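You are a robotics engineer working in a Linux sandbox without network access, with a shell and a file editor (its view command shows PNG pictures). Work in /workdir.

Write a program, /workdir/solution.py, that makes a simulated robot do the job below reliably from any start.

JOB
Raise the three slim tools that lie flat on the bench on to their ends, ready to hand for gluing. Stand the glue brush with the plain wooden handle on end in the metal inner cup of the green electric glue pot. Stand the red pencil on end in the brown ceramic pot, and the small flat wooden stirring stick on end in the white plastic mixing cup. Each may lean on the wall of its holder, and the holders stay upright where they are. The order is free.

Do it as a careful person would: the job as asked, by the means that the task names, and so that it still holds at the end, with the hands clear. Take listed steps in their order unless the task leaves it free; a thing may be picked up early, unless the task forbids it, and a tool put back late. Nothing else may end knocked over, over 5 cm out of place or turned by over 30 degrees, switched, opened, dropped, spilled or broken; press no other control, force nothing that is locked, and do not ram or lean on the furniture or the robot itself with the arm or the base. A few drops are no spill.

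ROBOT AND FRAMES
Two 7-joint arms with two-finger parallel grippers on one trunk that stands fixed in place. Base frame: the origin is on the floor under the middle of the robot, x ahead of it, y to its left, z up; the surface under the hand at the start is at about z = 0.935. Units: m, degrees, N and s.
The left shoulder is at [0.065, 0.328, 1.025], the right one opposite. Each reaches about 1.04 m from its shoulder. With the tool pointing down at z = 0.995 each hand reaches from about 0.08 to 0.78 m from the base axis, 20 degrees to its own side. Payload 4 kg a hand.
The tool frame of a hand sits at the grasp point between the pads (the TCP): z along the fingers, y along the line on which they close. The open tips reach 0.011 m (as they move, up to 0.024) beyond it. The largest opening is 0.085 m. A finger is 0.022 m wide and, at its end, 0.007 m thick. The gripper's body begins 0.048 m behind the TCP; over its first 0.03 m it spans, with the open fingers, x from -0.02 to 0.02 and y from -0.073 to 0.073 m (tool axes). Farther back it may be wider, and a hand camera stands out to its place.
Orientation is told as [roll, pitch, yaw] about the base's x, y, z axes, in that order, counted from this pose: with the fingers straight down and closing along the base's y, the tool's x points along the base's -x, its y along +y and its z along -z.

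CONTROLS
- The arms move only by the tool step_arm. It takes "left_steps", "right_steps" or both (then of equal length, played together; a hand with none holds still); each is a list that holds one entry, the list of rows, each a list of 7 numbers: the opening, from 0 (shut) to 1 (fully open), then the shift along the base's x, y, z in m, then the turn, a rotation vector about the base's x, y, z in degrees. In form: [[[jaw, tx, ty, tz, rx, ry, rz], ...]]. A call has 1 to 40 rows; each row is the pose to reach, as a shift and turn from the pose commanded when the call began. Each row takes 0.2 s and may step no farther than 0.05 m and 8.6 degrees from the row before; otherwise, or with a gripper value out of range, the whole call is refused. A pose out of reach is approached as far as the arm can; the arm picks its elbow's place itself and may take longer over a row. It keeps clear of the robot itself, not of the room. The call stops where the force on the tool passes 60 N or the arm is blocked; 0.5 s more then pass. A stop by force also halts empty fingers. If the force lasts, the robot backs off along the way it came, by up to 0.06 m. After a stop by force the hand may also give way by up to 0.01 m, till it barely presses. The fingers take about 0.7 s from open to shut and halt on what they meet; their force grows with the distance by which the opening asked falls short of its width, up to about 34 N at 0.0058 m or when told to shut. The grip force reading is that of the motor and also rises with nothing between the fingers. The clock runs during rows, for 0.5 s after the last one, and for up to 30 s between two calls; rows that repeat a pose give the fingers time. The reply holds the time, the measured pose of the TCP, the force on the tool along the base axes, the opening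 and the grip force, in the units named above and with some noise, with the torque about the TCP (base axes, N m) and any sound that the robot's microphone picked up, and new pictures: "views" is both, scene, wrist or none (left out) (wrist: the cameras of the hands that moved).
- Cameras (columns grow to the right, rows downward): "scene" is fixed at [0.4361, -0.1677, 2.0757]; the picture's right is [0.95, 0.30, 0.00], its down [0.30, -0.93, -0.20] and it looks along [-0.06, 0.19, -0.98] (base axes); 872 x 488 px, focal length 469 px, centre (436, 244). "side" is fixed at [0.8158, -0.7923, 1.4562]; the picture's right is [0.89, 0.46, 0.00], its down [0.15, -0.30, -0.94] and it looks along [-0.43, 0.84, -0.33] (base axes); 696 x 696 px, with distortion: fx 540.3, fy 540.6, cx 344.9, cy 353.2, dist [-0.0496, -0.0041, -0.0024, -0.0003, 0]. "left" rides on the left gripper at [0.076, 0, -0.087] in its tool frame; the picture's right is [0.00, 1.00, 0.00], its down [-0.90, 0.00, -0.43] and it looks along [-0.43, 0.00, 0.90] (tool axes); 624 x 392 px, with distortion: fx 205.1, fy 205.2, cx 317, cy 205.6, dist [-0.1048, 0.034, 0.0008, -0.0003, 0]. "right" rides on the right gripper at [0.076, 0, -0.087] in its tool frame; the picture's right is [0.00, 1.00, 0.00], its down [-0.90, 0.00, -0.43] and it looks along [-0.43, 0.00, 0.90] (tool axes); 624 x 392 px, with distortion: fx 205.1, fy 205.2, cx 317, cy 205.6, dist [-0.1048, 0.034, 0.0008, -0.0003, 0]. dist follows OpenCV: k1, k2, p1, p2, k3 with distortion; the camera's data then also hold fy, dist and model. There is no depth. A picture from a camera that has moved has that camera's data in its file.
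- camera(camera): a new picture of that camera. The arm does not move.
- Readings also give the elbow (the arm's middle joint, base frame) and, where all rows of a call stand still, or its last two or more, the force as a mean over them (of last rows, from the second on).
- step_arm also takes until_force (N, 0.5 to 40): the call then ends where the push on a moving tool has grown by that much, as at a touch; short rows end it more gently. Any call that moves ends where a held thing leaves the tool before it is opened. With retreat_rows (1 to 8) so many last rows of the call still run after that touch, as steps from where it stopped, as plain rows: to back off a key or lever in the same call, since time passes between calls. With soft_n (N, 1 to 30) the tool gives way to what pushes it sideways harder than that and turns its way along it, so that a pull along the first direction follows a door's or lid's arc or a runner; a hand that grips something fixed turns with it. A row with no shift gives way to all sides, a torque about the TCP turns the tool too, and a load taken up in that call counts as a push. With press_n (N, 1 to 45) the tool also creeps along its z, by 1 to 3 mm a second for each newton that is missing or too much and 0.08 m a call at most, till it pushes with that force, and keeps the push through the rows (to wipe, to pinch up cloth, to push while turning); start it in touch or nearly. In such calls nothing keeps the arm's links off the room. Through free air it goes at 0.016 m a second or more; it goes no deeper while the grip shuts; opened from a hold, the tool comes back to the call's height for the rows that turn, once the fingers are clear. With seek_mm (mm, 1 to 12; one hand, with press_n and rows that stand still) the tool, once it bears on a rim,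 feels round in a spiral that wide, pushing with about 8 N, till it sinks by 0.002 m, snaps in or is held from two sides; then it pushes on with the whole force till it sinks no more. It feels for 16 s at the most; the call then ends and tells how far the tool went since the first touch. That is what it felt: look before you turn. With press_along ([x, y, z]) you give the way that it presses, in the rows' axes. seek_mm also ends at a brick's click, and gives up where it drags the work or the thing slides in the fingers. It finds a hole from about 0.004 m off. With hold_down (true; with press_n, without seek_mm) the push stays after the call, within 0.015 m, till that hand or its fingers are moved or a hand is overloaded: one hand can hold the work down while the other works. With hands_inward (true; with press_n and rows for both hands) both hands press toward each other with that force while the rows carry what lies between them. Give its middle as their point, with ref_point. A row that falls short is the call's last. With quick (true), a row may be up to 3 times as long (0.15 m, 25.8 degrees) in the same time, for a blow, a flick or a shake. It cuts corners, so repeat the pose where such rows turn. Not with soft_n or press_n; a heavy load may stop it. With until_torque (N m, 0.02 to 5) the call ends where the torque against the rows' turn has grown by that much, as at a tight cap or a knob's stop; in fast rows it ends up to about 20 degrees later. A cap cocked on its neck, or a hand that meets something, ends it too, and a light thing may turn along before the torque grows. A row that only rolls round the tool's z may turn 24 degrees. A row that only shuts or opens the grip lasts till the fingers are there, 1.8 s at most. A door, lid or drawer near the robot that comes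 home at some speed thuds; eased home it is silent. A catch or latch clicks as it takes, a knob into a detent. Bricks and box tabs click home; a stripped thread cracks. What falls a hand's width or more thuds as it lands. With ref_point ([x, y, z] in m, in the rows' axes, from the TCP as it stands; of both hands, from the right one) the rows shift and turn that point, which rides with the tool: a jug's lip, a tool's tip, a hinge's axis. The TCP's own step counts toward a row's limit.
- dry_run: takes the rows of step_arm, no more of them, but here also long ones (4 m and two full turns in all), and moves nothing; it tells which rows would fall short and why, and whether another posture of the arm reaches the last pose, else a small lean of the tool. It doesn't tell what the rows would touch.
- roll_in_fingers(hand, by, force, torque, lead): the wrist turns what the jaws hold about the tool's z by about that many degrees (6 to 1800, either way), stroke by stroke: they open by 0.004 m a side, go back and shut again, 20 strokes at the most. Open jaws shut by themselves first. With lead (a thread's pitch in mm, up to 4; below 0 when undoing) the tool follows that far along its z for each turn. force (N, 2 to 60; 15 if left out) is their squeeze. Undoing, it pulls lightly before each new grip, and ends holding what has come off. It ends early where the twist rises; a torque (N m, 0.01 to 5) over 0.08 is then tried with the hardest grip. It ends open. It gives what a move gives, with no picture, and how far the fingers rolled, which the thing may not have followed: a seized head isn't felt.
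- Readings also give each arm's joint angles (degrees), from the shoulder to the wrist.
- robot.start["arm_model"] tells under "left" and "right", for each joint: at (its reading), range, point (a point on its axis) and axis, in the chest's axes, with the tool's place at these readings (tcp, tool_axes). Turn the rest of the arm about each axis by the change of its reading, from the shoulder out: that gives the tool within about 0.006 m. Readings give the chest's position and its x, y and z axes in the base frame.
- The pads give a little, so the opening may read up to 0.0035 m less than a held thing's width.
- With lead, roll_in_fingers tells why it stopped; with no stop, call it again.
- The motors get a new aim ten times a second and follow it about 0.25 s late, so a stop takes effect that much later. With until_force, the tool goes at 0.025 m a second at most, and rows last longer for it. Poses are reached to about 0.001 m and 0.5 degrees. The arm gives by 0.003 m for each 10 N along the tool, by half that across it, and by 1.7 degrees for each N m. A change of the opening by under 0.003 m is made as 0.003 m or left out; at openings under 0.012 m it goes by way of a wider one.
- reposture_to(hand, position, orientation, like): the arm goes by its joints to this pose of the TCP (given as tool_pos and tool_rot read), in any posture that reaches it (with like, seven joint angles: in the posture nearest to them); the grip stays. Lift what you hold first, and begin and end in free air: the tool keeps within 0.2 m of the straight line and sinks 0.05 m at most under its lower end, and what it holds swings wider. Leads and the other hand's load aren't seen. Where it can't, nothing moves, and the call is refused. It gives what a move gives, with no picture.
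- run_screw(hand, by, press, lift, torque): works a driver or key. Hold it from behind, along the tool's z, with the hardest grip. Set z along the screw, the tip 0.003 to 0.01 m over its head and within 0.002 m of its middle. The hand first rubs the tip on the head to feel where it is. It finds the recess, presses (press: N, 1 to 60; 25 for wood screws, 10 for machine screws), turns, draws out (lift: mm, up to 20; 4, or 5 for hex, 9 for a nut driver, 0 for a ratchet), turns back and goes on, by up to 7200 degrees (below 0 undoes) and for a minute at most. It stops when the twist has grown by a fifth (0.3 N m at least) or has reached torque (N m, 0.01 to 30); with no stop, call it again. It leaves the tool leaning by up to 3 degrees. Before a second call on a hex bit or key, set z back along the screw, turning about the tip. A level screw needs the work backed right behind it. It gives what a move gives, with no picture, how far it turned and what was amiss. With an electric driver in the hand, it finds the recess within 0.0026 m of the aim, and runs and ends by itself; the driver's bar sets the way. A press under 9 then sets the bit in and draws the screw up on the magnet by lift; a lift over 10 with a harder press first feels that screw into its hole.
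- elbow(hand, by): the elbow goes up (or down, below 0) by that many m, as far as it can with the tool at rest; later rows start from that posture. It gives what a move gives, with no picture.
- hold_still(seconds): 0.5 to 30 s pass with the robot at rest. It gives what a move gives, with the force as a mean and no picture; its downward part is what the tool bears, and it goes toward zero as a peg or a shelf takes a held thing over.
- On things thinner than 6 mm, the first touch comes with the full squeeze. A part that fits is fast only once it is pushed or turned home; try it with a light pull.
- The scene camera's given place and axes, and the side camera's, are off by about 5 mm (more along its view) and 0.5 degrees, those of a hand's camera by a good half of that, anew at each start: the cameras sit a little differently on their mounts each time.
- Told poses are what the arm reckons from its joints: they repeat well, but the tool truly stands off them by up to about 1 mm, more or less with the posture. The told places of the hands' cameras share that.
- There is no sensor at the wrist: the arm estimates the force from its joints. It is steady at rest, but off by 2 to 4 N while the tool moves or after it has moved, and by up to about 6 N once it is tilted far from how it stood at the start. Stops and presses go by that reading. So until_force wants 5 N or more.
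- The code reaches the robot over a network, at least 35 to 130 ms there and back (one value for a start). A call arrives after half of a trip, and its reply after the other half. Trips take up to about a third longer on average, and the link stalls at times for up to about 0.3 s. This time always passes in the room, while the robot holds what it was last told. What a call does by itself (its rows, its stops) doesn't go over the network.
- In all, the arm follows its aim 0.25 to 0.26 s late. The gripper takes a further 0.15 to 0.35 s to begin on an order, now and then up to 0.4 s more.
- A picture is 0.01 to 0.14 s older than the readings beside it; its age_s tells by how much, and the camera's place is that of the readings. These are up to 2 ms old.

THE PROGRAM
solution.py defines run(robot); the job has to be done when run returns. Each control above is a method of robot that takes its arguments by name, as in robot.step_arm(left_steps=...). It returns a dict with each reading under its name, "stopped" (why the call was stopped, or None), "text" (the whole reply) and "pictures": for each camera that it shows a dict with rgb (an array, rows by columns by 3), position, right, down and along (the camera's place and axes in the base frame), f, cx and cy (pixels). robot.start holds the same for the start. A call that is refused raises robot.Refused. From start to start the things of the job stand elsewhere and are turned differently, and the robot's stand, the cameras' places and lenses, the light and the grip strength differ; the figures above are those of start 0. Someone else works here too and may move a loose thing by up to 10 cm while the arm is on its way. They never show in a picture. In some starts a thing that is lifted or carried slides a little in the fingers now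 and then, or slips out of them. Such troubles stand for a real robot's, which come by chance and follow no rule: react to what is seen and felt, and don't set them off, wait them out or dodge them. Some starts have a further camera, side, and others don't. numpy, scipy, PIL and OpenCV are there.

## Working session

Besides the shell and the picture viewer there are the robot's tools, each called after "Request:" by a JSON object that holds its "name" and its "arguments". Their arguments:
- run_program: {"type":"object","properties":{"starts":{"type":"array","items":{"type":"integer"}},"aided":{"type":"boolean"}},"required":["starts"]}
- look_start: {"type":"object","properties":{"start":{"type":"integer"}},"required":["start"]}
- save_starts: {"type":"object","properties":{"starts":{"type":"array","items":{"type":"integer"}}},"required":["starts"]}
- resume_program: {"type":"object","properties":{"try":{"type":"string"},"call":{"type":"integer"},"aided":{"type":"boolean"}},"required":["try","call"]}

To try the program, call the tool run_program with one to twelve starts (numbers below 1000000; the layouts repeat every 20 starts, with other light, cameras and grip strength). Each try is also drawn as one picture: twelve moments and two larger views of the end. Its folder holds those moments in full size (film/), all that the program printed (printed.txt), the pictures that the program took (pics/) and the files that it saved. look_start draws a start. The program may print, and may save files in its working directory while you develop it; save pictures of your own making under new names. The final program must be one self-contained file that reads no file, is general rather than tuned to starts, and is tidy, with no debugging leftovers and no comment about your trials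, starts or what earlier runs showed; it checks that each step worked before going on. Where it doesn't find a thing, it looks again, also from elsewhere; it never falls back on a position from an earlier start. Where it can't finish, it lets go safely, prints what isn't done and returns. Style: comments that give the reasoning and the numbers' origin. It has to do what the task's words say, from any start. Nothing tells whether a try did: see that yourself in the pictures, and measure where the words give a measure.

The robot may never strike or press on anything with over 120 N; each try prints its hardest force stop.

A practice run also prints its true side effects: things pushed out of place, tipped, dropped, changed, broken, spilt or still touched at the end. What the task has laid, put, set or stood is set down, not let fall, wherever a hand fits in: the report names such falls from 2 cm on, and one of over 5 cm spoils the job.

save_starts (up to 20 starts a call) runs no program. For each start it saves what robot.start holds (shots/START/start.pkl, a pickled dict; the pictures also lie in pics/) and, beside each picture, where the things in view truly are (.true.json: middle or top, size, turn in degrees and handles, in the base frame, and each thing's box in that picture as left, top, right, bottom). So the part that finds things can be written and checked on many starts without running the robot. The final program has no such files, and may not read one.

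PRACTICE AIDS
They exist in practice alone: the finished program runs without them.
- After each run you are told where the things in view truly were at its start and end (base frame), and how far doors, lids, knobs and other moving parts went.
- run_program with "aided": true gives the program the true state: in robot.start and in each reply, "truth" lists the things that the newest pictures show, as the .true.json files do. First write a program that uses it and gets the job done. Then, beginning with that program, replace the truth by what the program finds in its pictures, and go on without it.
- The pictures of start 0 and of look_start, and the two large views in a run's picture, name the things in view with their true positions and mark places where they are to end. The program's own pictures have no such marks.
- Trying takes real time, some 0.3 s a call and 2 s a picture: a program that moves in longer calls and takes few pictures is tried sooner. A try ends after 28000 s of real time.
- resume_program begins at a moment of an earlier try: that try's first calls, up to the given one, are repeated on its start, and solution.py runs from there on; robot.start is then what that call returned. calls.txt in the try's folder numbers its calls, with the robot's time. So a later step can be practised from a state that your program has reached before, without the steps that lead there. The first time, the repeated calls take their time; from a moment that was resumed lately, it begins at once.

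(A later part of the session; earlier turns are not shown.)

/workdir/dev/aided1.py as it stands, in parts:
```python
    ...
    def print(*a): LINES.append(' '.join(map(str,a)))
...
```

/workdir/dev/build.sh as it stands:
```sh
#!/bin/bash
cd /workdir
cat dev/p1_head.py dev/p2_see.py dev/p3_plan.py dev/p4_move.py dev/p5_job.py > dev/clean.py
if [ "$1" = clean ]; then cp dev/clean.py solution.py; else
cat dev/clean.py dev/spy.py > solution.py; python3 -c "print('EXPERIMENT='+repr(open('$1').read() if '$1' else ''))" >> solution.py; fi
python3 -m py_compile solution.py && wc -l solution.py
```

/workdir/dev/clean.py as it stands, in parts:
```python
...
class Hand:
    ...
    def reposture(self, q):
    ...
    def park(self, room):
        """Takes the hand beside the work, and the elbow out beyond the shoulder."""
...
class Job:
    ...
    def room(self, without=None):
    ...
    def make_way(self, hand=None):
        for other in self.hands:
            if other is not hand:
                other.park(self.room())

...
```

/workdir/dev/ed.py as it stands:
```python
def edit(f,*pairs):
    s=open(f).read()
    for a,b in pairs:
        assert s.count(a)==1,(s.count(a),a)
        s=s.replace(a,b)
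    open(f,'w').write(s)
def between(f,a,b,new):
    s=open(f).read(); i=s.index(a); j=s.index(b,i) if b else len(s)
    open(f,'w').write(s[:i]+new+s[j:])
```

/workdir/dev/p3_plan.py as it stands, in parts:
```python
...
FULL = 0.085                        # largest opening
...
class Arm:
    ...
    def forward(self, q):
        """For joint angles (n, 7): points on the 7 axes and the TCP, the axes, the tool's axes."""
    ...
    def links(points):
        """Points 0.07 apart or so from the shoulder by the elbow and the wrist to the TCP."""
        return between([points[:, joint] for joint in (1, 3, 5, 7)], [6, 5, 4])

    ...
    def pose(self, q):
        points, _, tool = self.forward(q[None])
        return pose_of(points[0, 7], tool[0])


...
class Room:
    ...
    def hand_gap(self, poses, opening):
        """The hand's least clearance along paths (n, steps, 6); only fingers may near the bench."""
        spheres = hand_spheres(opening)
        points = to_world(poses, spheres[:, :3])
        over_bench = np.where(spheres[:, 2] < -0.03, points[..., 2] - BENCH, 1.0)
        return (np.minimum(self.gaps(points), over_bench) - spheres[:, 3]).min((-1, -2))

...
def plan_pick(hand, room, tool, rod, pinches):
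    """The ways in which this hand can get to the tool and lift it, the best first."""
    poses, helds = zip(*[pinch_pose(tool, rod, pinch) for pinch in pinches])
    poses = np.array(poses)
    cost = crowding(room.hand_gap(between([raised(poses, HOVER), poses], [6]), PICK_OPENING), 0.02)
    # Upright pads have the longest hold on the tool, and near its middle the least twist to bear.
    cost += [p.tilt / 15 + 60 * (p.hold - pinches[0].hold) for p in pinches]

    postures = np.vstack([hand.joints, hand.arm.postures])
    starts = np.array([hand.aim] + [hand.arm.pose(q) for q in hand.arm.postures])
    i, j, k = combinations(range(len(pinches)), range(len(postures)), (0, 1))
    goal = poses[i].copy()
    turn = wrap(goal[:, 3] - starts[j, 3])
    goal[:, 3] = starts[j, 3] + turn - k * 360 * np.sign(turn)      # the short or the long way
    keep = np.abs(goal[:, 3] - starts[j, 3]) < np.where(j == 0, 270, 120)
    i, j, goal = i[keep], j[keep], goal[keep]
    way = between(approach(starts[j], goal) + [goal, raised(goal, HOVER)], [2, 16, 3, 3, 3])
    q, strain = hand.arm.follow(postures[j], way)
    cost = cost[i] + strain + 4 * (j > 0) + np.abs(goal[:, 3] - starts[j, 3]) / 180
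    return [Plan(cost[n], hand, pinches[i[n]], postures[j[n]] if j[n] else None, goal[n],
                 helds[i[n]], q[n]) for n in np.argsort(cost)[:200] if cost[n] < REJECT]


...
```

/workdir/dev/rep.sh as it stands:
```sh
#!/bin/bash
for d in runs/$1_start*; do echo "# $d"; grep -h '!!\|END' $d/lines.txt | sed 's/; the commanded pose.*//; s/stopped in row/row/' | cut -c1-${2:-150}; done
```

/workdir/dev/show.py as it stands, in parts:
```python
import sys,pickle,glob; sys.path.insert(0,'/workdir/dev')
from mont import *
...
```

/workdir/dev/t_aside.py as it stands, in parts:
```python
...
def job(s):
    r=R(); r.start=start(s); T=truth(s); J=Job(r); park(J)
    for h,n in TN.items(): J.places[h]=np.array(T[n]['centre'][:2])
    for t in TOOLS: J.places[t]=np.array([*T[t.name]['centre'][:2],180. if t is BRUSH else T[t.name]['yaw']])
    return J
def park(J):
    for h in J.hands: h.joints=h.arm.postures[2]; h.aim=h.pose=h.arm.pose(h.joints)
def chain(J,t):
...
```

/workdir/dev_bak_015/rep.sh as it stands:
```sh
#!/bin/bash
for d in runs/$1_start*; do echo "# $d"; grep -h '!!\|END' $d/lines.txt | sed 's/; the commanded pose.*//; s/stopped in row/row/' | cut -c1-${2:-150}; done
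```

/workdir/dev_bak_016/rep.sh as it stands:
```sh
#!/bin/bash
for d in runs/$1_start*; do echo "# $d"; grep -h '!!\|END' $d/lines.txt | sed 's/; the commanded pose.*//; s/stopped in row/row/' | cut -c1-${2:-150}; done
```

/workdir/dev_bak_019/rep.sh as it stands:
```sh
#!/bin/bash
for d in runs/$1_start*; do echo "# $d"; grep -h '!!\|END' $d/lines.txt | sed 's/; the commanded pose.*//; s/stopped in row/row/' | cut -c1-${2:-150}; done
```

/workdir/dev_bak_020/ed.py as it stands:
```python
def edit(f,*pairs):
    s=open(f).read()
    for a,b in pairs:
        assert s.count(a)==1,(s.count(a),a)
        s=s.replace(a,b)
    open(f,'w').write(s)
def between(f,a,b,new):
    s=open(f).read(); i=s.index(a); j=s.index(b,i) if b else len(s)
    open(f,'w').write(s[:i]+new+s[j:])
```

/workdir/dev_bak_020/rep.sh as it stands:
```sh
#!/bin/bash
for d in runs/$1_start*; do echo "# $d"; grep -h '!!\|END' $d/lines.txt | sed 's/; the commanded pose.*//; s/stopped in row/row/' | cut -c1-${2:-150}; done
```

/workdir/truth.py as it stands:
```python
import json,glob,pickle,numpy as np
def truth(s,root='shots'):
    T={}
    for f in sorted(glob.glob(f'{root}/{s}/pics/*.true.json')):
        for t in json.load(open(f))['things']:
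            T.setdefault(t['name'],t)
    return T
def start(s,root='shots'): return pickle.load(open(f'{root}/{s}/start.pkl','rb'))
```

```bash
cd /workdir; bash dev/rep.sh 022 170 | grep -v 'changed by as much'
```

```text
# runs/022_start26
  57.2 !!PRINT Setback with the glue brush: it is hemmed in, and is first laid down where there is room.
  57.2 !!X resting glue brush [ 0.391  0.177  0.96  -0.465  0.     0.   ] [  0.316   0.277   0.985 210.     -0.      0.   ]
 145.9 !!TOOL SHIFT glue brush [0.348, 0.302, 0.943] [0.424, 0.313, 0.948] 120.0 126.0
 145.9 !!STOP fetch/lift row 10 (left hand): the held thing left the tool
 145.9 !!PRINT Setback with the glue brush: the left hand didn't arrive (row 10 (left hand): the held thing left the tool
 153.4 !!REACH survey/make_way left hand out of reach, approached as far as the arm can: row 6 (row 6: joint 6 at its end (1 is at the shoulder); short by 0.02 m and 0.0 
 153.4 !!SHORT survey/make_way [ 0.446  0.323  1.198 30.877 14.9   -0.29 ] [ 0.446  0.324  1.23  31.    14.9    0.   ] [-20.5  23.6 -30.1  53.3   2.2 117.4 141.4]
 158.2    match 18 survey/overview/find stirring stick 0.65 [ 0.328  0.023 77.929] err 48 !!FALSE
 171.4 !!REFUSED reposture_to fetch/hover it found no way there; nothing moved
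 171.4 !!REFUSED reposture_to fetch/hover it found no way there; nothing moved
 171.4 !!PRINT Setback with the glue brush: no hand can reach it.
 203.2 !!PRINT Setback with the stirring stick: it is hemmed in, and is first laid down where there is room.
 204.5 !!X resting stirring stick [  0.337   0.041   0.962 260.149  15.      0.   ] [  0.312   0.041   0.987 260.149  15.      0.   ]
 223.8    match 26 survey/overview/find stirring stick 0.73 [ 0.299  0.035 80.   ] err 39 !!FALSE
 310.8 !!PRINT Setback with the pencil: it is hemmed in, and is first laid down where there is room.
 312.0 !!X resting pencil [  0.371  -0.34    0.96  159.932   0.      0.   ] [  0.321  -0.415   0.985 159.932  -0.      0.   ]
 394.7 !!REFUSED reposture_to fetch/hover it found no way there; nothing moved
 394.7 !!REFUSED reposture_to fetch/hover it found no way there; nothing moved
 394.7 !!PRINT Setback with the glue brush: no hand can reach it.
 407.0 !!REFUSED reposture_to fetch/hover it found no way there; nothing moved
 407.0 !!REFUSED reposture_to fetch/hover it found no way there; nothing moved
 407.0 !!PRINT Setback with the glue brush: no hand can reach it.
 419.2 !!REFUSED reposture_to fetch/hover it found no way there; nothing moved
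 419.2 !!REFUSED reposture_to fetch/hover it found no way there; nothing moved
 419.2 !!PRINT Setback with the glue brush: no hand can reach it.
 433.4 !!REFUSED reposture_to fetch/hover it found no way there; nothing moved
 433.4 !!REFUSED reposture_to fetch/hover it found no way there; nothing moved
 433.4 !!PRINT Setback with the glue brush: no hand can reach it.
 482.5 !!STOP fetch/lift row 10 (left hand): the held thing left the tool
 482.5 !!PRINT Setback with the glue brush: the left hand didn't arrive (row 10 (left hand): the held thing left the tool
 559.2 END cpu 62 [('glue brush', 8), ('stirring stick', 97), ('pencil', 101)]
# runs/022_start31
  32.9 !!PRINT Setback with the glue brush: it is hemmed in, and is first laid down where there is room.
  32.9 !!X resting glue brush [ 0.339  0.229  0.96  -0.107  0.     0.   ] [ 0.364  0.254  0.985 30.    -0.     0.   ]
 138.4 !!PRINT Setback with the stirring stick: it is hemmed in, and is first laid down where there is room.
 139.7 !!X resting stirring stick [   0.268    0.044    0.96  -281.958    0.       0.   ] [   0.293    0.019    0.985 -281.958   -0.       0.   ]
 241.8 !!PRINT Setback with the pencil: it is hemmed in, and is first laid down where there is room.
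 243.1 !!X resting pencil [  0.315  -0.255   0.96  -49.986   0.      0.   ] [  0.34   -0.255   0.985 -49.986  -0.      0.   ]
 257.8    match 39 survey/overview/find pencil 0.67 [ 0.219  0.077 90.5  ] err 358 !!FALSE
 315.3    match 52 review/overview/find pencil 0.72 [ 0.219  0.078 90.5  ] err 217 !!FALSE
 325.4 END cpu 34 [('glue brush', 12), ('stirring stick', 100), ('pencil', 97)]
# runs/022_start36
  21.1    match 2 survey/locate/scan/find pencil 0.64 [ 0.269 -0.19  76.   ] err 39 !!FALSE
 116.4 !!PRINT Setback with the stirring stick: it is hemmed in, and is first laid down where there is room.
 116.4 !!X resting stirring stick [   0.203   -0.064    0.96  -177.437    0.       0.   ] [   0.253   -0.089    0.985 -177.437   -0.       0.   ]
 209.3 !!PRINT Setback with the pencil: it is hemmed in, and is first laid down where there is room.
 210.7 !!X resting pencil [   0.245   -0.279    0.96  -107.281    0.       0.   ] [   0.245   -0.279    0.985 -107.281   -0.       0.   ]
 282.3 END cpu 27 [('glue brush', 7), ('stirring stick', 102), ('pencil', 81)]
# runs/022_start9
  37.1 !!PRINT Setback with the glue brush: it is hemmed in, and is first laid down where there is room.
  38.4 !!X resting glue brush [   0.323    0.182    0.962 -180.834   15.       0.   ] [  0.373   0.257   0.987 -90.     15.      0.   ]
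  54.5 !!REACH survey/make_way right hand out of reach, approached as far as the arm can: row 4 (row 4: joint 4 at its end (1 is at the shoulder); short by 0.003 m and 0.
  54.5 !!SHORT survey/make_way [  0.372   0.257   1.158 -89.774  15.2    -0.097] [  0.373   0.257   1.23  -90.     15.      0.   ] [ 57.9  53.6 -15.9   1.6   7.  111.7  2
  58.9    match 6 survey/overview/find stirring stick 0.92 [ 0.374  0.249 90.845] err 30 !!FALSE
 160.7 !!PRINT Setback with the stirring stick: it is hemmed in, and is first laid down where there is room.
 160.7 !!X resting stirring stick [   0.325    0.239    0.962 -189.399   15.       0.   ] [   0.325    0.239    0.987 -189.399   15.       0.   ]
 245.9 !!PRINT Setback with the pencil: it is hemmed in, and is first laid down where there is room.
 247.3 !!X resting pencil [  0.482  -0.369   0.962 -98.084  15.      0.   ] [  0.432  -0.369   0.987 -98.084  15.      0.   ]
 315.1 END cpu 50 [('glue brush', 11), ('stirring stick', 97), ('pencil', 102)]
```

```bash
cd /workdir; awk '$1>140 && $1<175 || $1>385 && $1<485' runs/022_start26/lines.txt | grep -v '   match.*\(pot\|cup\)' | cut -c1-230; grep -h 'reposture' runs/01[6-9]*/lines.txt runs/02*/lines.txt | awk '{print ($2=="!!REFUSED"?"refused "$4:"ok "$3)}' | sed 's/ .*\(hover\)$/ hover/; s/ .*make_way$/ make_way/' | sort | uniq -c
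```

```text
 143.3    gauge 17 fetch/pinch slant 15 (from 15) foot moved 0 bias -2 err [ 2. -1.  1.]  
 145.9 !!TOOL SHIFT glue brush [0.348, 0.302, 0.943] [0.424, 0.313, 0.948] 120.0 126.0
 145.9 !!STOP fetch/lift stopped in row 10 (left hand): the held thing left the tool; the commanded pose is now the measured one
 145.9 !!PRINT Setback with the glue brush: the left hand didn't arrive (stopped in row 10 (left hand): the held thing left the tool; the commanded pose is now the measured one).
 150.4 == glue brush
 153.4 !!REACH survey/make_way left hand out of reach, approached as far as the arm can: row 6 (row 6: joint 6 at its end (1 is at the shoulder); short by 0.02 m and 0.0 degrees)
 153.4 !!SHORT survey/make_way [ 0.446  0.323  1.198 30.877 14.9   -0.29 ] [ 0.446  0.324  1.23  31.    14.9    0.   ] [-20.5  23.6 -30.1  53.3   2.2 117.4 141.4]
 158.2  reposture survey/make_way left [-105.0, 28.0, -119.0, 84.0, 26.0, 108.0, 135.0]
 158.2    match 18 survey/overview/find glue brush 0.61 [ 0.414  0.306 29.208] err 12
 158.2    match 18 survey/overview/find glue brush 0.40 [ 0.329  0.017 81.831] err 310
 158.2    match 18 survey/overview/find stirring stick 0.93 [ 0.336  0.065 80.519] err 12
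 158.2    match 18 survey/overview/find stirring stick 0.65 [ 0.328  0.023 77.929] err 48 !!FALSE
 158.2    match 18 survey/overview/find pencil 0.22 [ 0.339  0.354 78.506] err 723
 158.2    match 18 survey/overview/find pencil 1.00 [  0.416  -0.369 160.451] err 6
 164.6    match 19 survey/locate/scan/find glue brush 0.21 [ 0.527  0.238 15.801] err 128
 168.1    match 20 locate/scan/find glue brush 0.96 [ 0.426  0.309 32.267] err 5
 168.1    match 20 locate/scan/find stirring stick 0.64 [ 0.35   0.065 80.469] err 4
 171.4 !!REFUSED reposture_to fetch/hover it found no way there; nothing moved
 171.4 !!REFUSED reposture_to fetch/hover it found no way there; nothing moved
 171.4 !!PRINT Setback with the glue brush: no hand can reach it.
 173.9 == stirring stick
 173.9    match 21 survey/overview/find glue brush 0.60 [ 0.414  0.307 29.605] err 11
 173.9    match 21 survey/overview/find glue brush 0.39 [ 0.329  0.017 81.783] err 310
 173.9    match 21 survey/overview/find stirring stick 0.92 [ 0.336  0.064 80.41 ] err 11
 173.9    match 21 survey/overview/find stirring stick 0.64 [ 0.328  0.023 77.794] err 48
 173.9    match 21 survey/overview/find pencil 0.22 [ 0.339  0.354 78.506] err 723
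 173.9    match 21 survey/overview/find pencil 1.00 [  0.416  -0.369 160.573] err 6
 394.7 !!REFUSED reposture_to fetch/hover it found no way there; nothing moved
 394.7 !!REFUSED reposture_to fetch/hover it found no way there; nothing moved
 394.7 !!PRINT Setback with the glue brush: no hand can reach it.
 397.2 == glue brush
 397.2    match 61 survey/overview/find glue brush 0.60 [ 0.413  0.307 30.376] err 11
 397.2    match 61 survey/overview/find glue brush 0.34 [ 0.266 -0.315 84.539] err 647
 407.0 !!REFUSED reposture_to fetch/hover it found no way there; nothing moved
 407.0 !!REFUSED reposture_to fetch/hover it found no way there; nothing moved
 407.0 !!PRINT Setback with the glue brush: no hand can reach it.
 409.4 == glue brush
 409.4    match 63 survey/overview/find glue brush 0.60 [ 0.414  0.306 29.339] err 12
 409.4    match 63 survey/overview/find glue brush 0.34 [ 0.266 -0.317 85.079] err 649
 419.2 !!REFUSED reposture_to fetch/hover it found no way there; nothing moved
 419.2 !!REFUSED reposture_to fetch/hover it found no way there; nothing moved
 419.2 !!PRINT Setback with the glue brush: no hand can reach it.
 421.7    match 66 review/overview/find pencil 0.22 [ 0.339  0.354 78.504] err 657
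 421.7    match 66 review/overview/find pencil 0.47 [ 0.278 -0.4   79.122] err 106
 421.7    match 66 review/overview/find stirring stick 0.24 [ 0.386  0.303 37.883] err 255
 421.7    match 66 review/overview/find stirring stick 0.46 [ 0.27  -0.245 90.288] err 358
 421.7 == glue brush
 421.7    match 67 survey/overview/find glue brush 0.60 [ 0.414  0.306 29.659] err 11
 421.7    match 67 survey/overview/find glue brush 0.34 [ 0.266 -0.315 84.549] err 647
 433.4 !!REFUSED reposture_to fetch/hover it found no way there; nothing moved
 433.4 !!REFUSED reposture_to fetch/hover it found no way there; nothing moved
 433.4 !!PRINT Setback with the glue brush: no hand can reach it.
 435.9 == glue brush
 435.9    match 69 survey/overview/find glue brush 0.60 [ 0.414  0.306 29.509] err 11
 435.9    match 69 survey/overview/find glue brush 0.34 [ 0.267 -0.312 84.338] err 644
 464.6  reposture fetch/hover left [75.0, -28.0, 61.0, 84.0, -154.0, -108.0, 45.0]
 468.8  plan glue brush left (False, 15, 0.04, False) [136.0, -34.0, 116.0, 78.0, -162.0, -96.0, -50.0] [('left', 23, np.float64(1.3)), ('right', 0, -1), ('left', 23, np.float64(1.3)), ('right', 0, -1), ('left', 23, np.float64(0.7
 468.8    match 71 fetch/scan/find glue brush 0.98 [ 0.423  0.308 32.312] err 5
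 475.5    match 72 fetch/still_there glue brush 0.89 [ 0.422  0.309 32.418] err 4
 480.1    gauge 73 fetch/pinch slant 15 (from 15) foot moved 0 bias -3 err [ 2. -1.  1.]  
 482.5 !!STOP fetch/lift stopped in row 10 (left hand): the held thing left the tool; the commanded pose is now the measured one
 482.5 !!PRINT Setback with the glue brush: the left hand didn't arrive (stopped in row 10 (left hand): the held thing left the tool; the commanded pose is now the measured one).
     62 ok hover
    177 ok make_way
     14 refused hover
     15 refused make_way
```

```bash
cd /workdir; cat dev/clean.py > solution.py; cat >> solution.py <<'E'

def run(robot):
    J=Job(robot); J.make_way(); rng=np.random.default_rng(1)
    for h in J.hands:
        P=h.arm.postures; M={}
        cur=None
        for n in range(90):
            k=int(rng.integers(16))
            if k==cur or (cur,k) in M: continue
            ok=h.reposture(P[k]); now=int(norm(P-h.joints,axis=1).argmin())
            M[cur,k]=ok
            if not ok or now!=k: print(h.name,cur,'->',k,ok,'now',now,np.round(h.joints).tolist(),h.stopped)
            cur=now
        print(h.name,len(M),sum(M.values()),sorted([k for k,v in M.items() if v and k[0] is not None]))
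        h.park(J.room())
E
```

```text
(no output)
```

Request:
{"name": "run_program", "arguments": {"starts": [26], "aided": true}}

```text
start 26: the program ran to its end; ended at 723 s after 135 calls; force stops 0; side effects: none; picture: runs/023_start26/film.png
truly, at the start (base frame, m): glue brush middle [0.35, 0.183, 0.943], turned -90.0 degrees; glue pot liner middle [0.775, 0.1, 1.056], turned -90.0 degrees; stirring stick middle [0.347, 0.067, 0.938], turned 80.0 degrees; mixing cup middle [0.466, 0.09, 0.978], turned 71.0 degrees; pencil middle [0.419, -0.364, 0.939], turned -20.0 degrees; brush jar middle [0.322, -0.28, 0.977], turned -92.0 degrees; kitchen scale tare button middle [0.584, 0.375, 0.954], slid to -0.0 (shut 0.0, open 0.002); white keytop middle [0.65, -0.35, 0.956], turned -90.0 degrees; white keytop middle [0.65, -0.385, 0.956], turned -90.0 degrees; white keytop middle [0.65, -0.42, 0.956], turned -90.0 degrees; white keytop middle [0.65, -0.455, 0.956], turned -90.0 degrees; white keytop middle [0.65, -0.49, 0.956], turned -90.0 degrees; white keytop middle [0.65, -0.525, 0.956], turned -90.0 degrees; kitchen scale middle [0.67, 0.43, 0.944], turned -90.0 degrees; keytop rack middle [0.647, -0.49, 0.95], turned -90.0 degrees; key lead middle [0.682, -0.262, 0.944], turned -90.0 degrees
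truly, at the end (base frame, m): glue brush middle [0.35, 0.183, 0.943], turned -90.0 degrees; glue pot liner middle [0.775, 0.1, 1.056], turned -90.0 degrees; stirring stick middle [0.347, 0.067, 0.938], turned 80.0 degrees; mixing cup middle [0.466, 0.09, 0.978], turned 71.0 degrees; pencil middle [0.419, -0.364, 0.939], turned -20.0 degrees; brush jar middle [0.322, -0.28, 0.977], turned -92.0 degrees; polishing rag middle [0.412, 0.695, 0.938], its own corners [[0.301, 0.782, 0.938], [0.328, 0.585, 0.941], [0.523, 0.611, 0.939], [0.499, 0.805, 0.938]], 100% lying open; kitchen scale tare button middle [0.584, 0.375, 0.954], slid to -0.0 (shut 0.0, open 0.002); white keytop middle [0.65, -0.455, 0.956], turned -90.0 degrees; white keytop middle [0.65, -0.49, 0.956], turned -90.0 degrees; white keytop middle [0.65, -0.42, 0.956], turned -90.0 degrees; white keytop middle [0.65, -0.525, 0.956], turned -90.0 degrees; white keytop middle [0.65, -0.385, 0.956], turned -90.0 degrees; white keytop middle [0.65, -0.56, 0.956], turned -90.0 degrees; white keytop middle [0.65, -0.35, 0.956], turned -90.0 degrees; sanding block middle [0.6, 0.63, 0.95], turned -10.0 degrees
truly, parts that move: kitchen scale tare button slides from 0 (shut) to 2 (open) mm: -0 at the start, -0 to -0 on the way, -0 at the end
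-42.0] None
left 64 30 [(0, 1), (0, 2), (0, 8), (1, 0), (1, 2), (1, 9), (1, 11), (2, 1), (2, 3), (2, 8), (3, 9), (3, 10), (5, 12), (5, 13), (6, 8), (7, 12), (8, 0), (8, 1), (8, 2), (8, 10), (8, 11), (9, 5), (9, 7), (10, 3), (10, 8), (11, 1), (11, 8), (12, 5), (12, 14), (14, 6)]
right 8 -> 15 False now 8 [70.0, -24.0, 63.0, 85.0, 22.0, 106.0, -129.0] None
right 8 -> 12 False now 8 [70.0, -24.0, 63.0, 85.0, 22.0, 106.0, -129.0] None
right 8 -> 13 False now 8 [70.0, -24.0, 62.0, 85.0, 22.0, 106.0, -130.0] None
right 10 -> 12 False now 10 [74.0, -27.0, 62.0, 84.0, 24.0, 108.0, 47.0] None
right 10 -> 13 False now 10 [74.0, -27.0, 62.0, 84.0, 24.0, 108.0, 47.0] None
right 8 -> 5 False now 8 [71.0, -24.0, 63.0, 84.0, 22.0, 106.0, -130.0] None
right 7 -> 1 False now 7 [-101.0, 30.0, -120.0, 84.0, -152.0, -110.0, 131.0] None
right 7 -> 3 False now 7 [-101.0, 30.0, -120.0, 84.0, -152.0, -110.0, 131.0] None
right 13 -> 10 False now 13 [73.0, -26.0, 62.0, 84.0, -156.0, -107.0, -43.0] None
right 7 -> 9 False now 7 [-101.0, 31.0, -121.0, 84.0, -152.0, -110.0, 130.0] None
right 14 -> 0 False now 14 [75.0, -28.0, 61.0, 84.0, -155.0, -108.0, 45.0] None
right 11 -> 6 False now 11 [76.0, -28.0, 61.0, 84.0, 26.0, 108.0, 135.0] None
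right 11 -> 13 False now 11 [76.0, -28.0, 61.0, 84.0, 26.0, 108.0, 135.0] None
right 11 -> 15 False now 11 [76.0, -28.0, 61.0, 84.0, 26.0, 108.0, 135.0] None
right 11 -> 4 False now 11 [76.0, -28.0, 61.0, 84.0, 26.0, 108.0, 135.0] None
right 11 -> 7 False now 11 [76.0, -28.0, 61.0, 84.0, 26.0, 108.0, 135.0] None
right 14 -> 2 False now 14 [75.0, -28.0, 61.0, 84.0, -155.0, -108.0, 45.0] None
right 6 -> 9 False now 6 [-103.0, 30.0, -120.0, 84.0, -153.0, -109.0, 43.0] None
right 14 -> 10 False now 14 [74.0, -27.0, 61.0, 84.0, -155.0, -108.0, 46.0] None
right 14 -> 1 False now 14 [75.0, -28.0, 61.0, 84.0, -155.0, -108.0, 46.0] None
right 14 -> 3 False now 14 [75.0, -28.0, 61.0, 84.0, -155.0, -108.0, 46.0] None
right 5 -> 1 False now 5 [-105.0, 28.0, -119.0, 85.0, -154.0, -108.0, -45.0] None
right 13 -> 2 False now 13 [74.0, -27.0, 62.0, 84.0, -156.0, -107.0, -43.0] None
right 66 43 [(0, 2), (1, 10), (2, 8), (3, 7), (3, 8), (3, 11), (4, 7), (4, 11), (4, 14), (5, 12), (5, 14), (6, 12), (6, 14), (7, 4), (7, 5), (7, 13), (7, 14), (8, 0), (8, 1), (8, 3), (8, 10), (9, 8), (10, 3), (10, 8), (10, 15), (11, 3), (11, 10), (12, 5), (12, 6), (12, 13), (13, 4), (13, 6), (13, 7), (13, 14), (14, 4), (14, 5), (14, 7), (14, 12), (14, 13), (14, 15), (15, 13), (15, 14)]
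```

```bash
cd /workdir; cat runs/023_start26/printed.txt
```

```text
left None -> 7 False now 0 [-107.0, 26.0, -118.0, 84.0, 24.0, 107.0, -132.0] None
left 8 -> 12 False now 8 [71.0, -24.0, 63.0, 84.0, 22.0, 106.0, -130.0] None
left 8 -> 15 False now 8 [71.0, -24.0, 63.0, 84.0, 22.0, 106.0, -130.0] None
left 2 -> 13 False now 2 [-104.0, 29.0, -120.0, 84.0, 26.0, 109.0, 44.0] None
left 2 -> 15 False now 2 [-104.0, 29.0, -120.0, 84.0, 26.0, 109.0, 44.0] None
left 3 -> 4 False now 3 [-102.0, 30.0, -120.0, 84.0, 27.0, 110.0, 132.0] None
left 3 -> 13 False now 3 [-102.0, 30.0, -120.0, 84.0, 27.0, 110.0, 132.0] None
left 3 -> 6 False now 3 [-102.0, 30.0, -120.0, 84.0, 27.0, 110.0, 132.0] None
left 0 -> 13 False now 0 [-107.0, 26.0, -118.0, 84.0, 24.0, 107.0, -132.0] None
left 0 -> 12 False now 0 [-107.0, 26.0, -118.0, 84.0, 24.0, 107.0, -132.0] None
left 0 -> 5 False now 0 [-107.0, 26.0, -118.0, 84.0, 24.0, 107.0, -132.0] None
left 0 -> 7 False now 0 [-107.0, 26.0, -118.0, 84.0, 24.0, 107.0, -132.0] None
left 1 -> 4 False now 1 [-105.0, 28.0, -118.0, 84.0, 25.0, 108.0, -44.0] None
left 1 -> 7 False now 1 [-105.0, 28.0, -118.0, 84.0, 25.0, 108.0, -44.0] None
left 1 -> 15 False now 1 [-105.0, 28.0, -118.0, 84.0, 25.0, 108.0, -44.0] None
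left 2 -> 6 False now 2 [-104.0, 29.0, -120.0, 85.0, 26.0, 109.0, 44.0] None
left 2 -> 14 False now 2 [-104.0, 29.0, -120.0, 85.0, 26.0, 109.0, 44.0] None
left 8 -> 4 False now 8 [70.0, -24.0, 62.0, 85.0, 22.0, 106.0, -130.0] None
left 8 -> 7 False now 8 [70.0, -24.0, 62.0, 85.0, 22.0, 106.0, -130.0] None
left 11 -> 15 False now 11 [75.0, -28.0, 61.0, 84.0, 26.0, 108.0, 134.0] None
left 11 -> 4 False now 11 [75.0, -28.0, 61.0, 85.0, 26.0, 108.0, 134.0] None
left 8 -> 14 False now 8 [70.0, -24.0, 63.0, 84.0, 22.0, 106.0, -129.0] None
left 2 -> 5 False now 2 [-103.0, 29.0, -119.0, 84.0, 26.0, 109.0, 44.0] None
left 2 -> 4 False now 2 [-103.0, 29.0, -119.0, 84.0, 26.0, 109.0, 44.0] None
left 1 -> 6 False now 1 [-106.0, 28.0, -119.0, 84.0, 25.0, 108.0, -44.0] None
left 5 -> 9 False now 5 [-104.0, 28.0, -119.0, 84.0, -154.0, -109.0, -46.0] None
left 6 -> 0 False now 6 [-103.0, 30.0, -120.0, 85.0, -153.0, -109.0, 43.0] None
left 6 -> 11 False now 6 [-103.0, 30.0, -120.0, 85.0, -153.0, -109.0, 43.0] None
left 8 -> 13 False now 8 [70.0, -24.0, 63.0, 84.0, 22.0, 106.0, -130.0] None
left 8 -> 5 False now 8 [70.0, -24.0, 63.0, 84.0, 22.0, 106.0, -130.0] None
left 10 -> 12 False now 10 [74.0, -27.0, 61.0, 85.0, 25.0, 107.0, 46.0] None
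left 10 -> 13 False now 10 [74.0, -27.0, 61.0, 85.0, 25.0, 107.0, 46.0] None
left 9 -> 12 False now 9 [72.0, -26.0, 62.0, 85.0, 24.0, 107.0, -42.0] None
left 9 -> 4 False now 9 [72.0, -26.0, 62.0, 85.0, 24.0, 107.0, -42.0] None
left 64 30 [(0, 1), (0, 2), (0, 8), (1, 0), (1, 2), (1, 9), (1, 11), (2, 1), (2, 3), (2, 8), (3, 9), (3, 10), (5, 12), (5, 13), (6, 8), (7, 12), (8, 0), (8, 1), (8, 2), (8, 10), (8, 11), (9, 5), (9, 7), (10, 3), (10, 8), (11, 1), (11, 8), (12, 5), (12, 14), (14, 6)]
right 8 -> 15 False now 8 [70.0, -24.0, 63.0, 85.0, 22.0, 106.0, -129.0] None
right 8 -> 12 False now 8 [70.0, -24.0, 63.0, 85.0, 22.0, 106.0, -129.0] None
right 8 -> 13 False now 8 [70.0, -24.0, 62.0, 85.0, 22.0, 106.0, -130.0] None
right 10 -> 12 False now 10 [74.0, -27.0, 62.0, 84.0, 24.0, 108.0, 47.0] None
right 10 -> 13 False now 10 [74.0, -27.0, 62.0, 84.0, 24.0, 108.0, 47.0] None
right 8 -> 5 False now 8 [71.0, -24.0, 63.0, 84.0, 22.0, 106.0, -130.0] None
right 7 -> 1 False now 7 [-101.0, 30.0, -120.0, 84.0, -152.0, -110.0, 131.0] None
right 7 -> 3 False now 7 [-101.0, 30.0, -120.0, 84.0, -152.0, -110.0, 131.0] None
right 13 -> 10 False now 13 [73.0, -26.0, 62.0, 84.0, -156.0, -107.0, -43.0] None
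right 7 -> 9 False now 7 [-101.0, 31.0, -121.0, 84.0, -152.0, -110.0, 130.0] None
right 14 -> 0 False now 14 [75.0, -28.0, 61.0, 84.0, -155.0, -108.0, 45.0] None
right 11 -> 6 False now 11 [76.0, -28.0, 61.0, 84.0, 26.0, 108.0, 135.0] None
right 11 -> 13 False now 11 [76.0, -28.0, 61.0, 84.0, 26.0, 108.0, 135.0] None
right 11 -> 15 False now 11 [76.0, -28.0, 61.0, 84.0, 26.0, 108.0, 135.0] None
right 11 -> 4 False now 11 [76.0, -28.0, 61.0, 84.0, 26.0, 108.0, 135.0] None
right 11 -> 7 False now 11 [76.0, -28.0, 61.0, 84.0, 26.0, 108.0, 135.0] None
right 14 -> 2 False now 14 [75.0, -28.0, 61.0, 84.0, -155.0, -108.0, 45.0] None
right 6 -> 9 False now 6 [-103.0, 30.0, -120.0, 84.0, -153.0, -109.0, 43.0] None
right 14 -> 10 False now 14 [74.0, -27.0, 61.0, 84.0, -155.0, -108.0, 46.0] None
right 14 -> 1 False now 14 [75.0, -28.0, 61.0, 84.0, -155.0, -108.0, 46.0] None
right 14 -> 3 False now 14 [75.0, -28.0, 61.0, 84.0, -155.0, -108.0, 46.0] None
right 5 -> 1 False now 5 [-105.0, 28.0, -119.0, 85.0, -154.0, -108.0, -45.0] None
right 13 -> 2 False now 13 [74.0, -27.0, 62.0, 84.0, -156.0, -107.0, -43.0] None
right 66 43 [(0, 2), (1, 10), (2, 8), (3, 7), (3, 8), (3, 11), (4, 7), (4, 11), (4, 14), (5, 12), (5, 14), (6, 12), (6, 14), (7, 4), (7, 5), (7, 13), (7, 14), (8, 0), (8, 1), (8, 3), (8, 10), (9, 8), (10, 3), (10, 8), (10, 15), (11, 3), (11, 10), (12, 5), (12, 6), (12, 13), (13, 4), (13, 6), (13, 7), (13, 14), (14, 4), (14, 5), (14, 7), (14, 12), (14, 13), (14, 15), (15, 13), (15, 14)]
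```

```bash
cd /workdir; grep -h ' reposture ' runs/0*/lines.txt | grep -c .;  grep ' reposture ' runs/0*/lines.txt | grep -- '-108' | cut -c1-150; grep -h ' plan ' runs/0*/lines.txt | python3 -c "
import sys,re
L=[eval(re.search(r'\) (\[[^\]]*\])',l).group(1)) for l in sys.stdin]
print(len(L),sum(q[5]<0 for q in L if len(q)==7))"
python - <<'E'
import sys; sys.path.insert(0,'/workdir/dev')
from ed import *
edit('dev/p3_plan.py',('''    postures = np.vstack([hand.joints, hand.arm.postures])
    starts = np.array([hand.aim] + [hand.arm.pose(q) for q in hand.arm.postures])
''','''    # To bend the wrist the other way would swing the hand wider than reposture_to allows.
    postures = np.vstack([hand.joints] + [q for q in hand.arm.postures if q[5] * hand.joints[5] >= 0])
    starts = np.array([hand.aim] + [hand.arm.pose(q) for q in postures[1:]])
'''))
E
bash dev/build.sh clean; export OMP_NUM_THREADS=1; time python dev/t_aside.py 180 1 2 3 4 5 2>&1 | cut -c1-330
```

```text
482
runs/012_start18/lines.txt:  78.1  reposture survey/make_way left [75.0, -28.0, 61.0, 84.0, -154.0, -108.0, -45.0]
runs/012_start24/lines.txt: 537.9  reposture fetch/hover right [-105.0, 28.0, -119.0, 85.0, -154.0, -108.0, -135.0]
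runs/012_start24/lines.txt: 546.9  reposture fetch/hover right [75.0, -28.0, 61.0, 85.0, -154.0, -108.0, -135.0]
runs/012_start24/lines.txt: 557.1  reposture fetch/hover right [-105.0, 28.0, -119.0, 85.0, -154.0, -108.0, -135.0]
runs/012_start24/lines.txt: 565.9  reposture fetch/hover right [75.0, -28.0, 61.0, 85.0, -154.0, -108.0, -135.0]
runs/012_start24/lines.txt: 576.0  reposture fetch/hover right [-105.0, 28.0, -119.0, 85.0, -154.0, -108.0, -135.0]
runs/012_start24/lines.txt: 576.9  reposture fetch/hover right [-105.0, 28.0, -119.0, 85.0, -154.0, -108.0, -135.0]
runs/012_start24/lines.txt: 585.7  reposture fetch/hover right [75.0, -28.0, 61.0, 85.0, -154.0, -108.0, -135.0]
runs/012_start24/lines.txt: 588.9  reposture fetch/hover right [75.0, -28.0, 61.0, 85.0, -154.0, -108.0, -135.0]
runs/012_start24/lines.txt: 599.1  reposture fetch/hover right [-105.0, 28.0, -119.0, 85.0, -154.0, -108.0, -135.0]
runs/012_start24/lines.txt: 607.9  reposture fetch/hover right [75.0, -28.0, 61.0, 85.0, -154.0, -108.0, -135.0]
runs/012_start24/lines.txt: 618.0  reposture fetch/hover right [-105.0, 28.0, -119.0, 85.0, -154.0, -108.0, -135.0]
runs/012_start24/lines.txt: 626.8  reposture fetch/hover right [75.0, -28.0, 61.0, 85.0, -154.0, -108.0, -135.0]
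runs/014_start29/lines.txt:  79.1  reposture survey/make_way left [75.0, -28.0, 61.0, 85.0, -154.0, -108.0, -45.0]
runs/015_start26/lines.txt:  83.6  reposture survey/make_way left [75.0, -28.0, 61.0, 84.0, -154.0, -108.0, -45.0]
runs/017_start38/lines.txt:  86.2  reposture survey/make_way left [-105.0, 28.0, -119.0, 85.0, -154.0, -108.0, -45.0]
runs/018_start50/lines.txt:  85.4  reposture survey/make_way left [-105.0, 28.0, -119.0, 84.0, -154.0, -108.0, -45.0]
runs/022_start26/lines.txt: 464.6  reposture fetch/hover left [75.0, -28.0, 61.0, 84.0, -154.0, -108.0, 45.0]
runs/022_start26/lines.txt: 508.1  reposture fetch/hover left [75.0, -28.0, 61.0, 84.0, -154.0, -108.0, 45.0]
1304 solution.py
2/1 glue b [  0.208   0.258 296.581] l (False, 15, 0.055, False) c36 g5
8/1 glue b [ 0.254  0.305 27.301] l (True, 0, 0.0, True) c49 g16 -> [  0.279   0.205 180.   ] l (False, 15, 0.04, False) c26 g51
19/1 glue b [  0.334   0.089 294.846] l (True, 15, 0.0, True) c49 g16 -> [   0.353    0.189 -120.   ] l (False, 30, 0.04, False) c18 g17
1/2 glue b [  0.254   0.22  320.005] l (True, 0, 0.0, True) c48 g31 -> [   0.329    0.245 -180.   ] l (False, 15, 0.055, False) c32 g35
5/2 pencil [ 0.465 -0.186 38.929] r (False, 0, 0.032, False) c44 g8
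6/2 glue b [  0.469   0.252 298.529] l (True, 0, 0.0, True) c48 g17 -> [  0.369   0.252 180.   ] l (False, 15, 0.04, False) c22 g51
3/3 pencil [  0.456  -0.314 -99.481] r (False, 15, 0.06, False) c60 g-4
8/3 glue b [ 0.25   0.323 26.59 ] l (True, 0, 0.0, True) c48 g25 -> [   0.275    0.398 -120.   ] l (False, 15, 0.04, False) c23 g25
9/3 glue b [  0.404   0.205 354.297] l (True, 30, 0.02, True) c96 g-4 -> [   0.381    0.28  -120.   ] l (False, 30, 0.07, False) c46 g-0
6/4 glue b [  0.384   0.201 353.014] l (True, 0, 0.0, True) c48 g28 -> [   0.384    0.201 -150.   ] l (False, 15, 0.07, False) c25 g14
6/4 stirri [  0.467  -0.023 134.689] r (False, 0, 0.0, True) c55 g26 -> [  0.392  -0.048 134.689] r (False, 15, 0.034, False) c9 g42
7/4 stirri [  0.427   0.017 -86.128] l (False, 0, 0.06, False) c40 g2
9/4 glue b [ 0.399  0.308 19.78 ] l (True, 0, 0.0, True) c48 g48 -> [  0.349   0.408 180.   ] l (False, 15, 0.04, False) c26 g51
11/4 glue b [  0.336   0.207 359.132] l (True, 0, 0.0, True) c48 g26 -> [  0.311   0.282 180.   ] l (False, 0, 0.07, False) c30 g50
18/4 glue b [  0.406   0.149 322.599] l (True, 0, 0.04, True) c50 g28 -> [   0.365    0.178 -150.   ] l (False, 30, 0.04, False) c19 g31
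4/5 glue b [  0.474   0.133 271.599] l (True, 0, 0.0, True) c56 g7 -> [   0.374    0.183 -180.   ] l (False, 30, 0.04, False) c25 g23
8/5 pencil [  0.342  -0.266 162.748] r (True, 15, 0.032, False) c39 g23
9/5 pencil [ 0.497 -0.342 81.689] r (True, 15, 0.06, False) c42 g-1
18/5 pencil [   0.497   -0.249 -260.246] r (False, 0, 0.06, False) c44 g-1Traceback (most recent call last):
  File "<string>", line 3, in <module>
    L=[eval(re.search(r'\) (\[[^\]]*\])',l).group(1)) for l in sys.stdin]
            ^^^^^^^^^^^^^^^^^^^^^^^^^^^^^^^^^^^^^
AttributeError: 'NoneType' object has no attribute 'group'

real	8m18.161s
user	15m34.286s
sys	0m28.868s
```

```bash
cd /workdir; python - <<'E'
import sys; sys.path.insert(0,'.')
from truth import *
print(start(0)['arm_model']['left']['range'])
E
sed 's/h.arm.postures\[2\]/h.arm.postures[6]/' dev/t_aside.py > dev/t_aside6.py; export OMP_NUM_THREADS=1; time python dev/t_aside6.py 45 1 2 3 2>&1 | cut -c1-330
```

```text
< truncated: earlier output is in /tmp/bash_jobs.1000/575734bad11c/stdout >
  0.011 -115.955] r (False, 15, 0.0, True) c50 g33 -> [   0.369    0.011 -115.955] l (True, 30, 0.06, False) c48 g22
1/1 pencil [ 0.278 -0.405 84.281] r (False, 30, 0.032, False) c42 g14
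2/1 glue b [  0.215   0.262 209.145] l (False, 0, 0.0, True) c50 g37 -> [   0.29     0.362 -120.   ] l (False, 15, 0.04, False) c21 g46
2/1 stirri [  0.204   0.072 103.75 ] l (False, 0, 0.0, True) c51 g50 -> [  0.229   0.097 103.75 ] l (False, 15, 0.0, True) c97 g43 -> [  0.229   0.097 103.75 ] l (False, 15, 0.02, True) c144 g36 -> [  0.229   0.097 103.75 ] l (False, 15, 0.0, True) c187 g43
2/1 pencil [ 0.193 -0.074 43.387] r (True, 0, 0.0, True) c50 g50 -> [ 0.293 -0.149 43.387] r (False, 0, 0.06, False) c45 g50
3/1 glue b [  0.308   0.284 151.381] l (True, 0, 0.0, True) c52 g50 -> [   0.308    0.284 -180.   ] l (False, 15, 0.04, False) c22 g51
3/1 stirri [   0.342   -0.03  -139.679] l (True, 30, 0.034, False) c42 g14
3/1 pencil [ 0.386 -0.287 27.117] r (False, 0, 0.06, False) c50 g16
4/1 stirri [  0.401   0.11  -64.553] l (True, 30, 0.034, False) c34 g46
5/1 stirri [ 0.292 -0.079 63.541] r (True, 30, 0.034, False) c37 g46
5/1 pencil [  0.324  -0.143 -94.902] r (False, 30, 0.032, False) c54 g34
6/1 pencil [  0.397  -0.39  -58.828] r (False, 15, 0.032, False) c36 g51
7/1 stirri [ 0.372 -0.001  9.201] r (True, 0, 0.06, True) c52 g29 -> [ 0.322 -0.051  9.201] r (True, 0, 0.0, True) c93 g47 -> [ 0.322 -0.051  9.201] r (True, 0, 0.0, True) c138 g47 -> [ 0.322 -0.051  9.201] r (True, 30, 0.02, True) c187 g46
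7/1 pencil [  0.347  -0.198 -92.664] r (False, 30, 0.06, False) c46 g46
8/1 glue b [  0.189   0.167 145.612] l (False, 0, 0.0, True) c51 g50 -> [   0.264    0.167 -180.   ] l (False, 0, 0.0, True) c94 g50 -> [   0.264    0.167 -180.   ] l (False, 15, 0.02, True) c142 g51 -> [   0.264    0.167 -180.   ] l (False, 0, 0.0, True) c184 g50
8/1 stirri [  0.264   0.022 -73.175] l (True, 15, 0.0, True) c51 g51 -> [  0.264   0.022 -73.175] l (True, 15, 0.0, True) c96 g51 -> [  0.264   0.022 -73.175] l (True, 30, 0.02, True) c144 g46 -> [  0.289   0.022 -73.175] l (True, 15, 0.0, True) c186 g51
8/1 pencil [ 0.257 -0.398 11.93 ] r (False, 15, 0.06, False) c52 g23
9/1 glue b [  0.387   0.126 202.507] l (False, 0, 0.04, False) c35 g16
9/1 stirri [  0.348   0.193 144.505] l (False, 15, 0.0, True) c51 g51 -> [  0.398   0.243 144.505] l (False, 30, 0.034, False) c32 g46
10/1 stirri [ 0.286  0.038 12.811] l (True, 15, 0.0, True) c53 g45 -> [ 0.336  0.013 12.811] r (True, 0, 0.02, True) c94 g31 -> [ 0.336  0.013 12.811] r (True, 0, 0.0, True) c139 g38 -> [ 0.336  0.013 12.811] l (False, 0, 0.02, True) c188 g45
10/1 pencil [  0.286  -0.071 -34.172] r (False, 30, 0.032, False) c35 g15
11/1 stirri [   0.27    -0.069 -137.17 ] r (False, 0, 0.0, True) c49 g50 -> [   0.37    -0.144 -137.17 ] r (False, 30, 0.034, False) c32 g46
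13/1 stirri [  0.238   0.008 -56.103] l (True, 0, 0.0, True) c49 g50 -> [  0.288  -0.042 -56.103] l (True, 15, 0.0, True) c95 g39 -> [  0.288  -0.042 -56.103] l (True, 0, 0.04, True) c141 g46 -> [  0.313  -0.042 -56.103] r (False, 15, 0.06, False) c77 g8
14/1 stirri [  0.297   0.028 101.077] l (False, 15, 0.0, True) c51 g46 -> [  0.297   0.028 101.077] l (False, 15, 0.0, True) c96 g46 -> [  0.297   0.028 101.077] l (False, 30, 0.0, True) c142 g46 -> [  0.297   0.028 101.077] l (False, 15, 0.02, True) c187 g51
14/1 pencil [   0.3     -0.259 -137.669] r (True, 0, 0.0, True) c53 g16 -> [   0.35    -0.309 -137.669] r (False, 30, 0.032, False) c47 g46
15/1 glue b [  0.237   0.185 183.975] l (False, 0, 0.0, True) c49 g46 -> [   0.312    0.26  -180.   ] l (False, 15, 0.04, False) c22 g51
15/1 stirri [   0.326    0.054 -184.443] l (False, 30, 0.0, True) c51 g28 -> [  0.351   0.029 175.557] l (False, 0, 0.04, True) c96 g20 -> [   0.347   -0.051 -154.443] l (True, 15, 0.034, False) c63 g43
15/1 pencil [ 0.304 -0.015 74.726] r (True, 15, 0.0, True) c50 g22 -> [ 0.279 -0.09  74.726] r (True, 15, 0.0, True) c97 g51 -> [ 0.304 -0.115 74.726] r (False, 0, 0.04
Still running in the background as job /tmp/bash_jobs.1000/575734bad11c (pid 8235).
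```

```bash
cd /workdir; kill -- -$(cat /tmp/bash_jobs.1000/575734bad11c/pid); head -3 /tmp/bash_jobs.1000/575734bad11c/stdout | cut -c1-300; grep ' plan ' runs/01[5-9]*/lines.txt runs/02*/lines.txt | python3 -c "
import sys,re
n=0
for l in sys.stdin:
    m=re.search(r'\) (\[[-0-9., ]*\])',l)
    if m:
        n+=1; q=eval(m.group(1))
        if len(q)==7 and q[5]<0: print(l[:150].strip())
print(n)"
cat > /tmp/t.py <<'E'
import sys; sys.argv=['x']; exec(open('dev/t_aside.py').read().split("if __name__")[0])
for s in (2,0):
  J=job(s)
  for h in J.hands[:1]:
    P=h.arm.postures
    for a in (4,5,6,7,12,13,14,15):
        b=min((0,1,2,3,8,9,10,11),key=lambda b:norm(P[a]-P[b]))
        Q=np.linspace(P[a],P[b],13); poses=np.array([h.arm.pose(q) for q in Q]); pts=h.arm.forward(Q)[0]
        print(s,a,b,'gap',J.room().hand_gap(poses[None],FULL),'tcp',poses[:,:3].min(0),poses[:,:3].max(0),'own',distance.cdist(h.arm.links(pts).reshape(-1,3),h.arm.obstacles).min().round(2),poses[6,:3])
E
python /tmp/t.py
```

```text
[[-175.0, 175.0], [-126.0, 126.0], [-175.0, 175.0], [2.0, 145.0], [-175.0, 175.0], [-117.0, 117.0], [-175.0, 175.0]]
0/1 stirri [   0.441    0.104 -160.066] r (False, 15, 0.06, False) c53 g2
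1/1 stirri [   0.319    0.011 -115.955] r (False, 15, 0.0, True) c50 g33 -> [   0.369    0.011 -115.955] l (True, 30, 0.06, False) c48 g22
runs/022_start26/lines.txt: 468.8  plan glue brush left (False, 15, 0.04, False) [136.0, -34.0, 116.0, 78.0, -162.0, -96.0, -50.0] [('left', 23, np.fl
runs/022_start26/lines.txt: 512.3  plan glue brush left (False, 15, 0.055, False) [129.0, -28.0, 123.0, 82.0, -166.0, -94.0, -39.0] [('left', 22, np.f
249
2 4 0 gap [0.016] tcp [0.29 0.25 1.19] [0.588 0.601 1.596] own 0.38 [0.581 0.415 1.596]
2 5 1 gap [0.012] tcp [0.29 0.25 1.19] [0.588 0.601 1.596] own 0.38 [0.581 0.415 1.596]
2 6 2 gap [0.016] tcp [0.29 0.25 1.19] [0.588 0.601 1.596] own 0.38 [0.581 0.415 1.596]
2 7 3 gap [0.012] tcp [0.29 0.25 1.19] [0.588 0.601 1.596] own 0.38 [0.581 0.415 1.596]
2 12 8 gap [-0.007] tcp [0.313 0.256 1.19 ] [0.611 0.607 1.596] own 0.38 [0.603 0.421 1.596]
2 13 9 gap [-0.011] tcp [0.313 0.256 1.19 ] [0.611 0.607 1.596] own 0.38 [0.603 0.421 1.596]
2 14 10 gap [-0.007] tcp [0.313 0.256 1.19 ] [0.611 0.607 1.596] own 0.38 [0.603 0.421 1.596]
2 15 11 gap [-0.011] tcp [0.313 0.256 1.19 ] [0.611 0.607 1.596] own 0.38 [0.603 0.421 1.596]
0 4 0 gap [0.116] tcp [0.29 0.25 1.19] [0.588 0.601 1.596] own 0.38 [0.581 0.415 1.596]
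0 5 1 gap [0.112] tcp [0.29 0.25 1.19] [0.588 0.601 1.596] own 0.38 [0.581 0.415 1.596]
0 6 2 gap [0.116] tcp [0.29 0.25 1.19] [0.588 0.601 1.596] own 0.38 [0.581 0.415 1.596]
0 7 3 gap [0.112] tcp [0.29 0.25 1.19] [0.588 0.601 1.596] own 0.38 [0.581 0.415 1.596]
0 12 8 gap [0.093] tcp [0.313 0.256 1.19 ] [0.611 0.607 1.596] own 0.38 [0.603 0.422 1.596]
0 13 9 gap [0.089] tcp [0.313 0.256 1.19 ] [0.611 0.607 1.596] own 0.38 [0.603 0.422 1.596]
0 14 10 gap [0.093] tcp [0.313 0.256 1.19 ] [0.611 0.607 1.596] own 0.38 [0.603 0.422 1.596]
0 15 11 gap [0.089] tcp [0.313 0.256 1.19 ] [0.611 0.607 1.596] own 0.38 [0.603 0.421 1.596]
```

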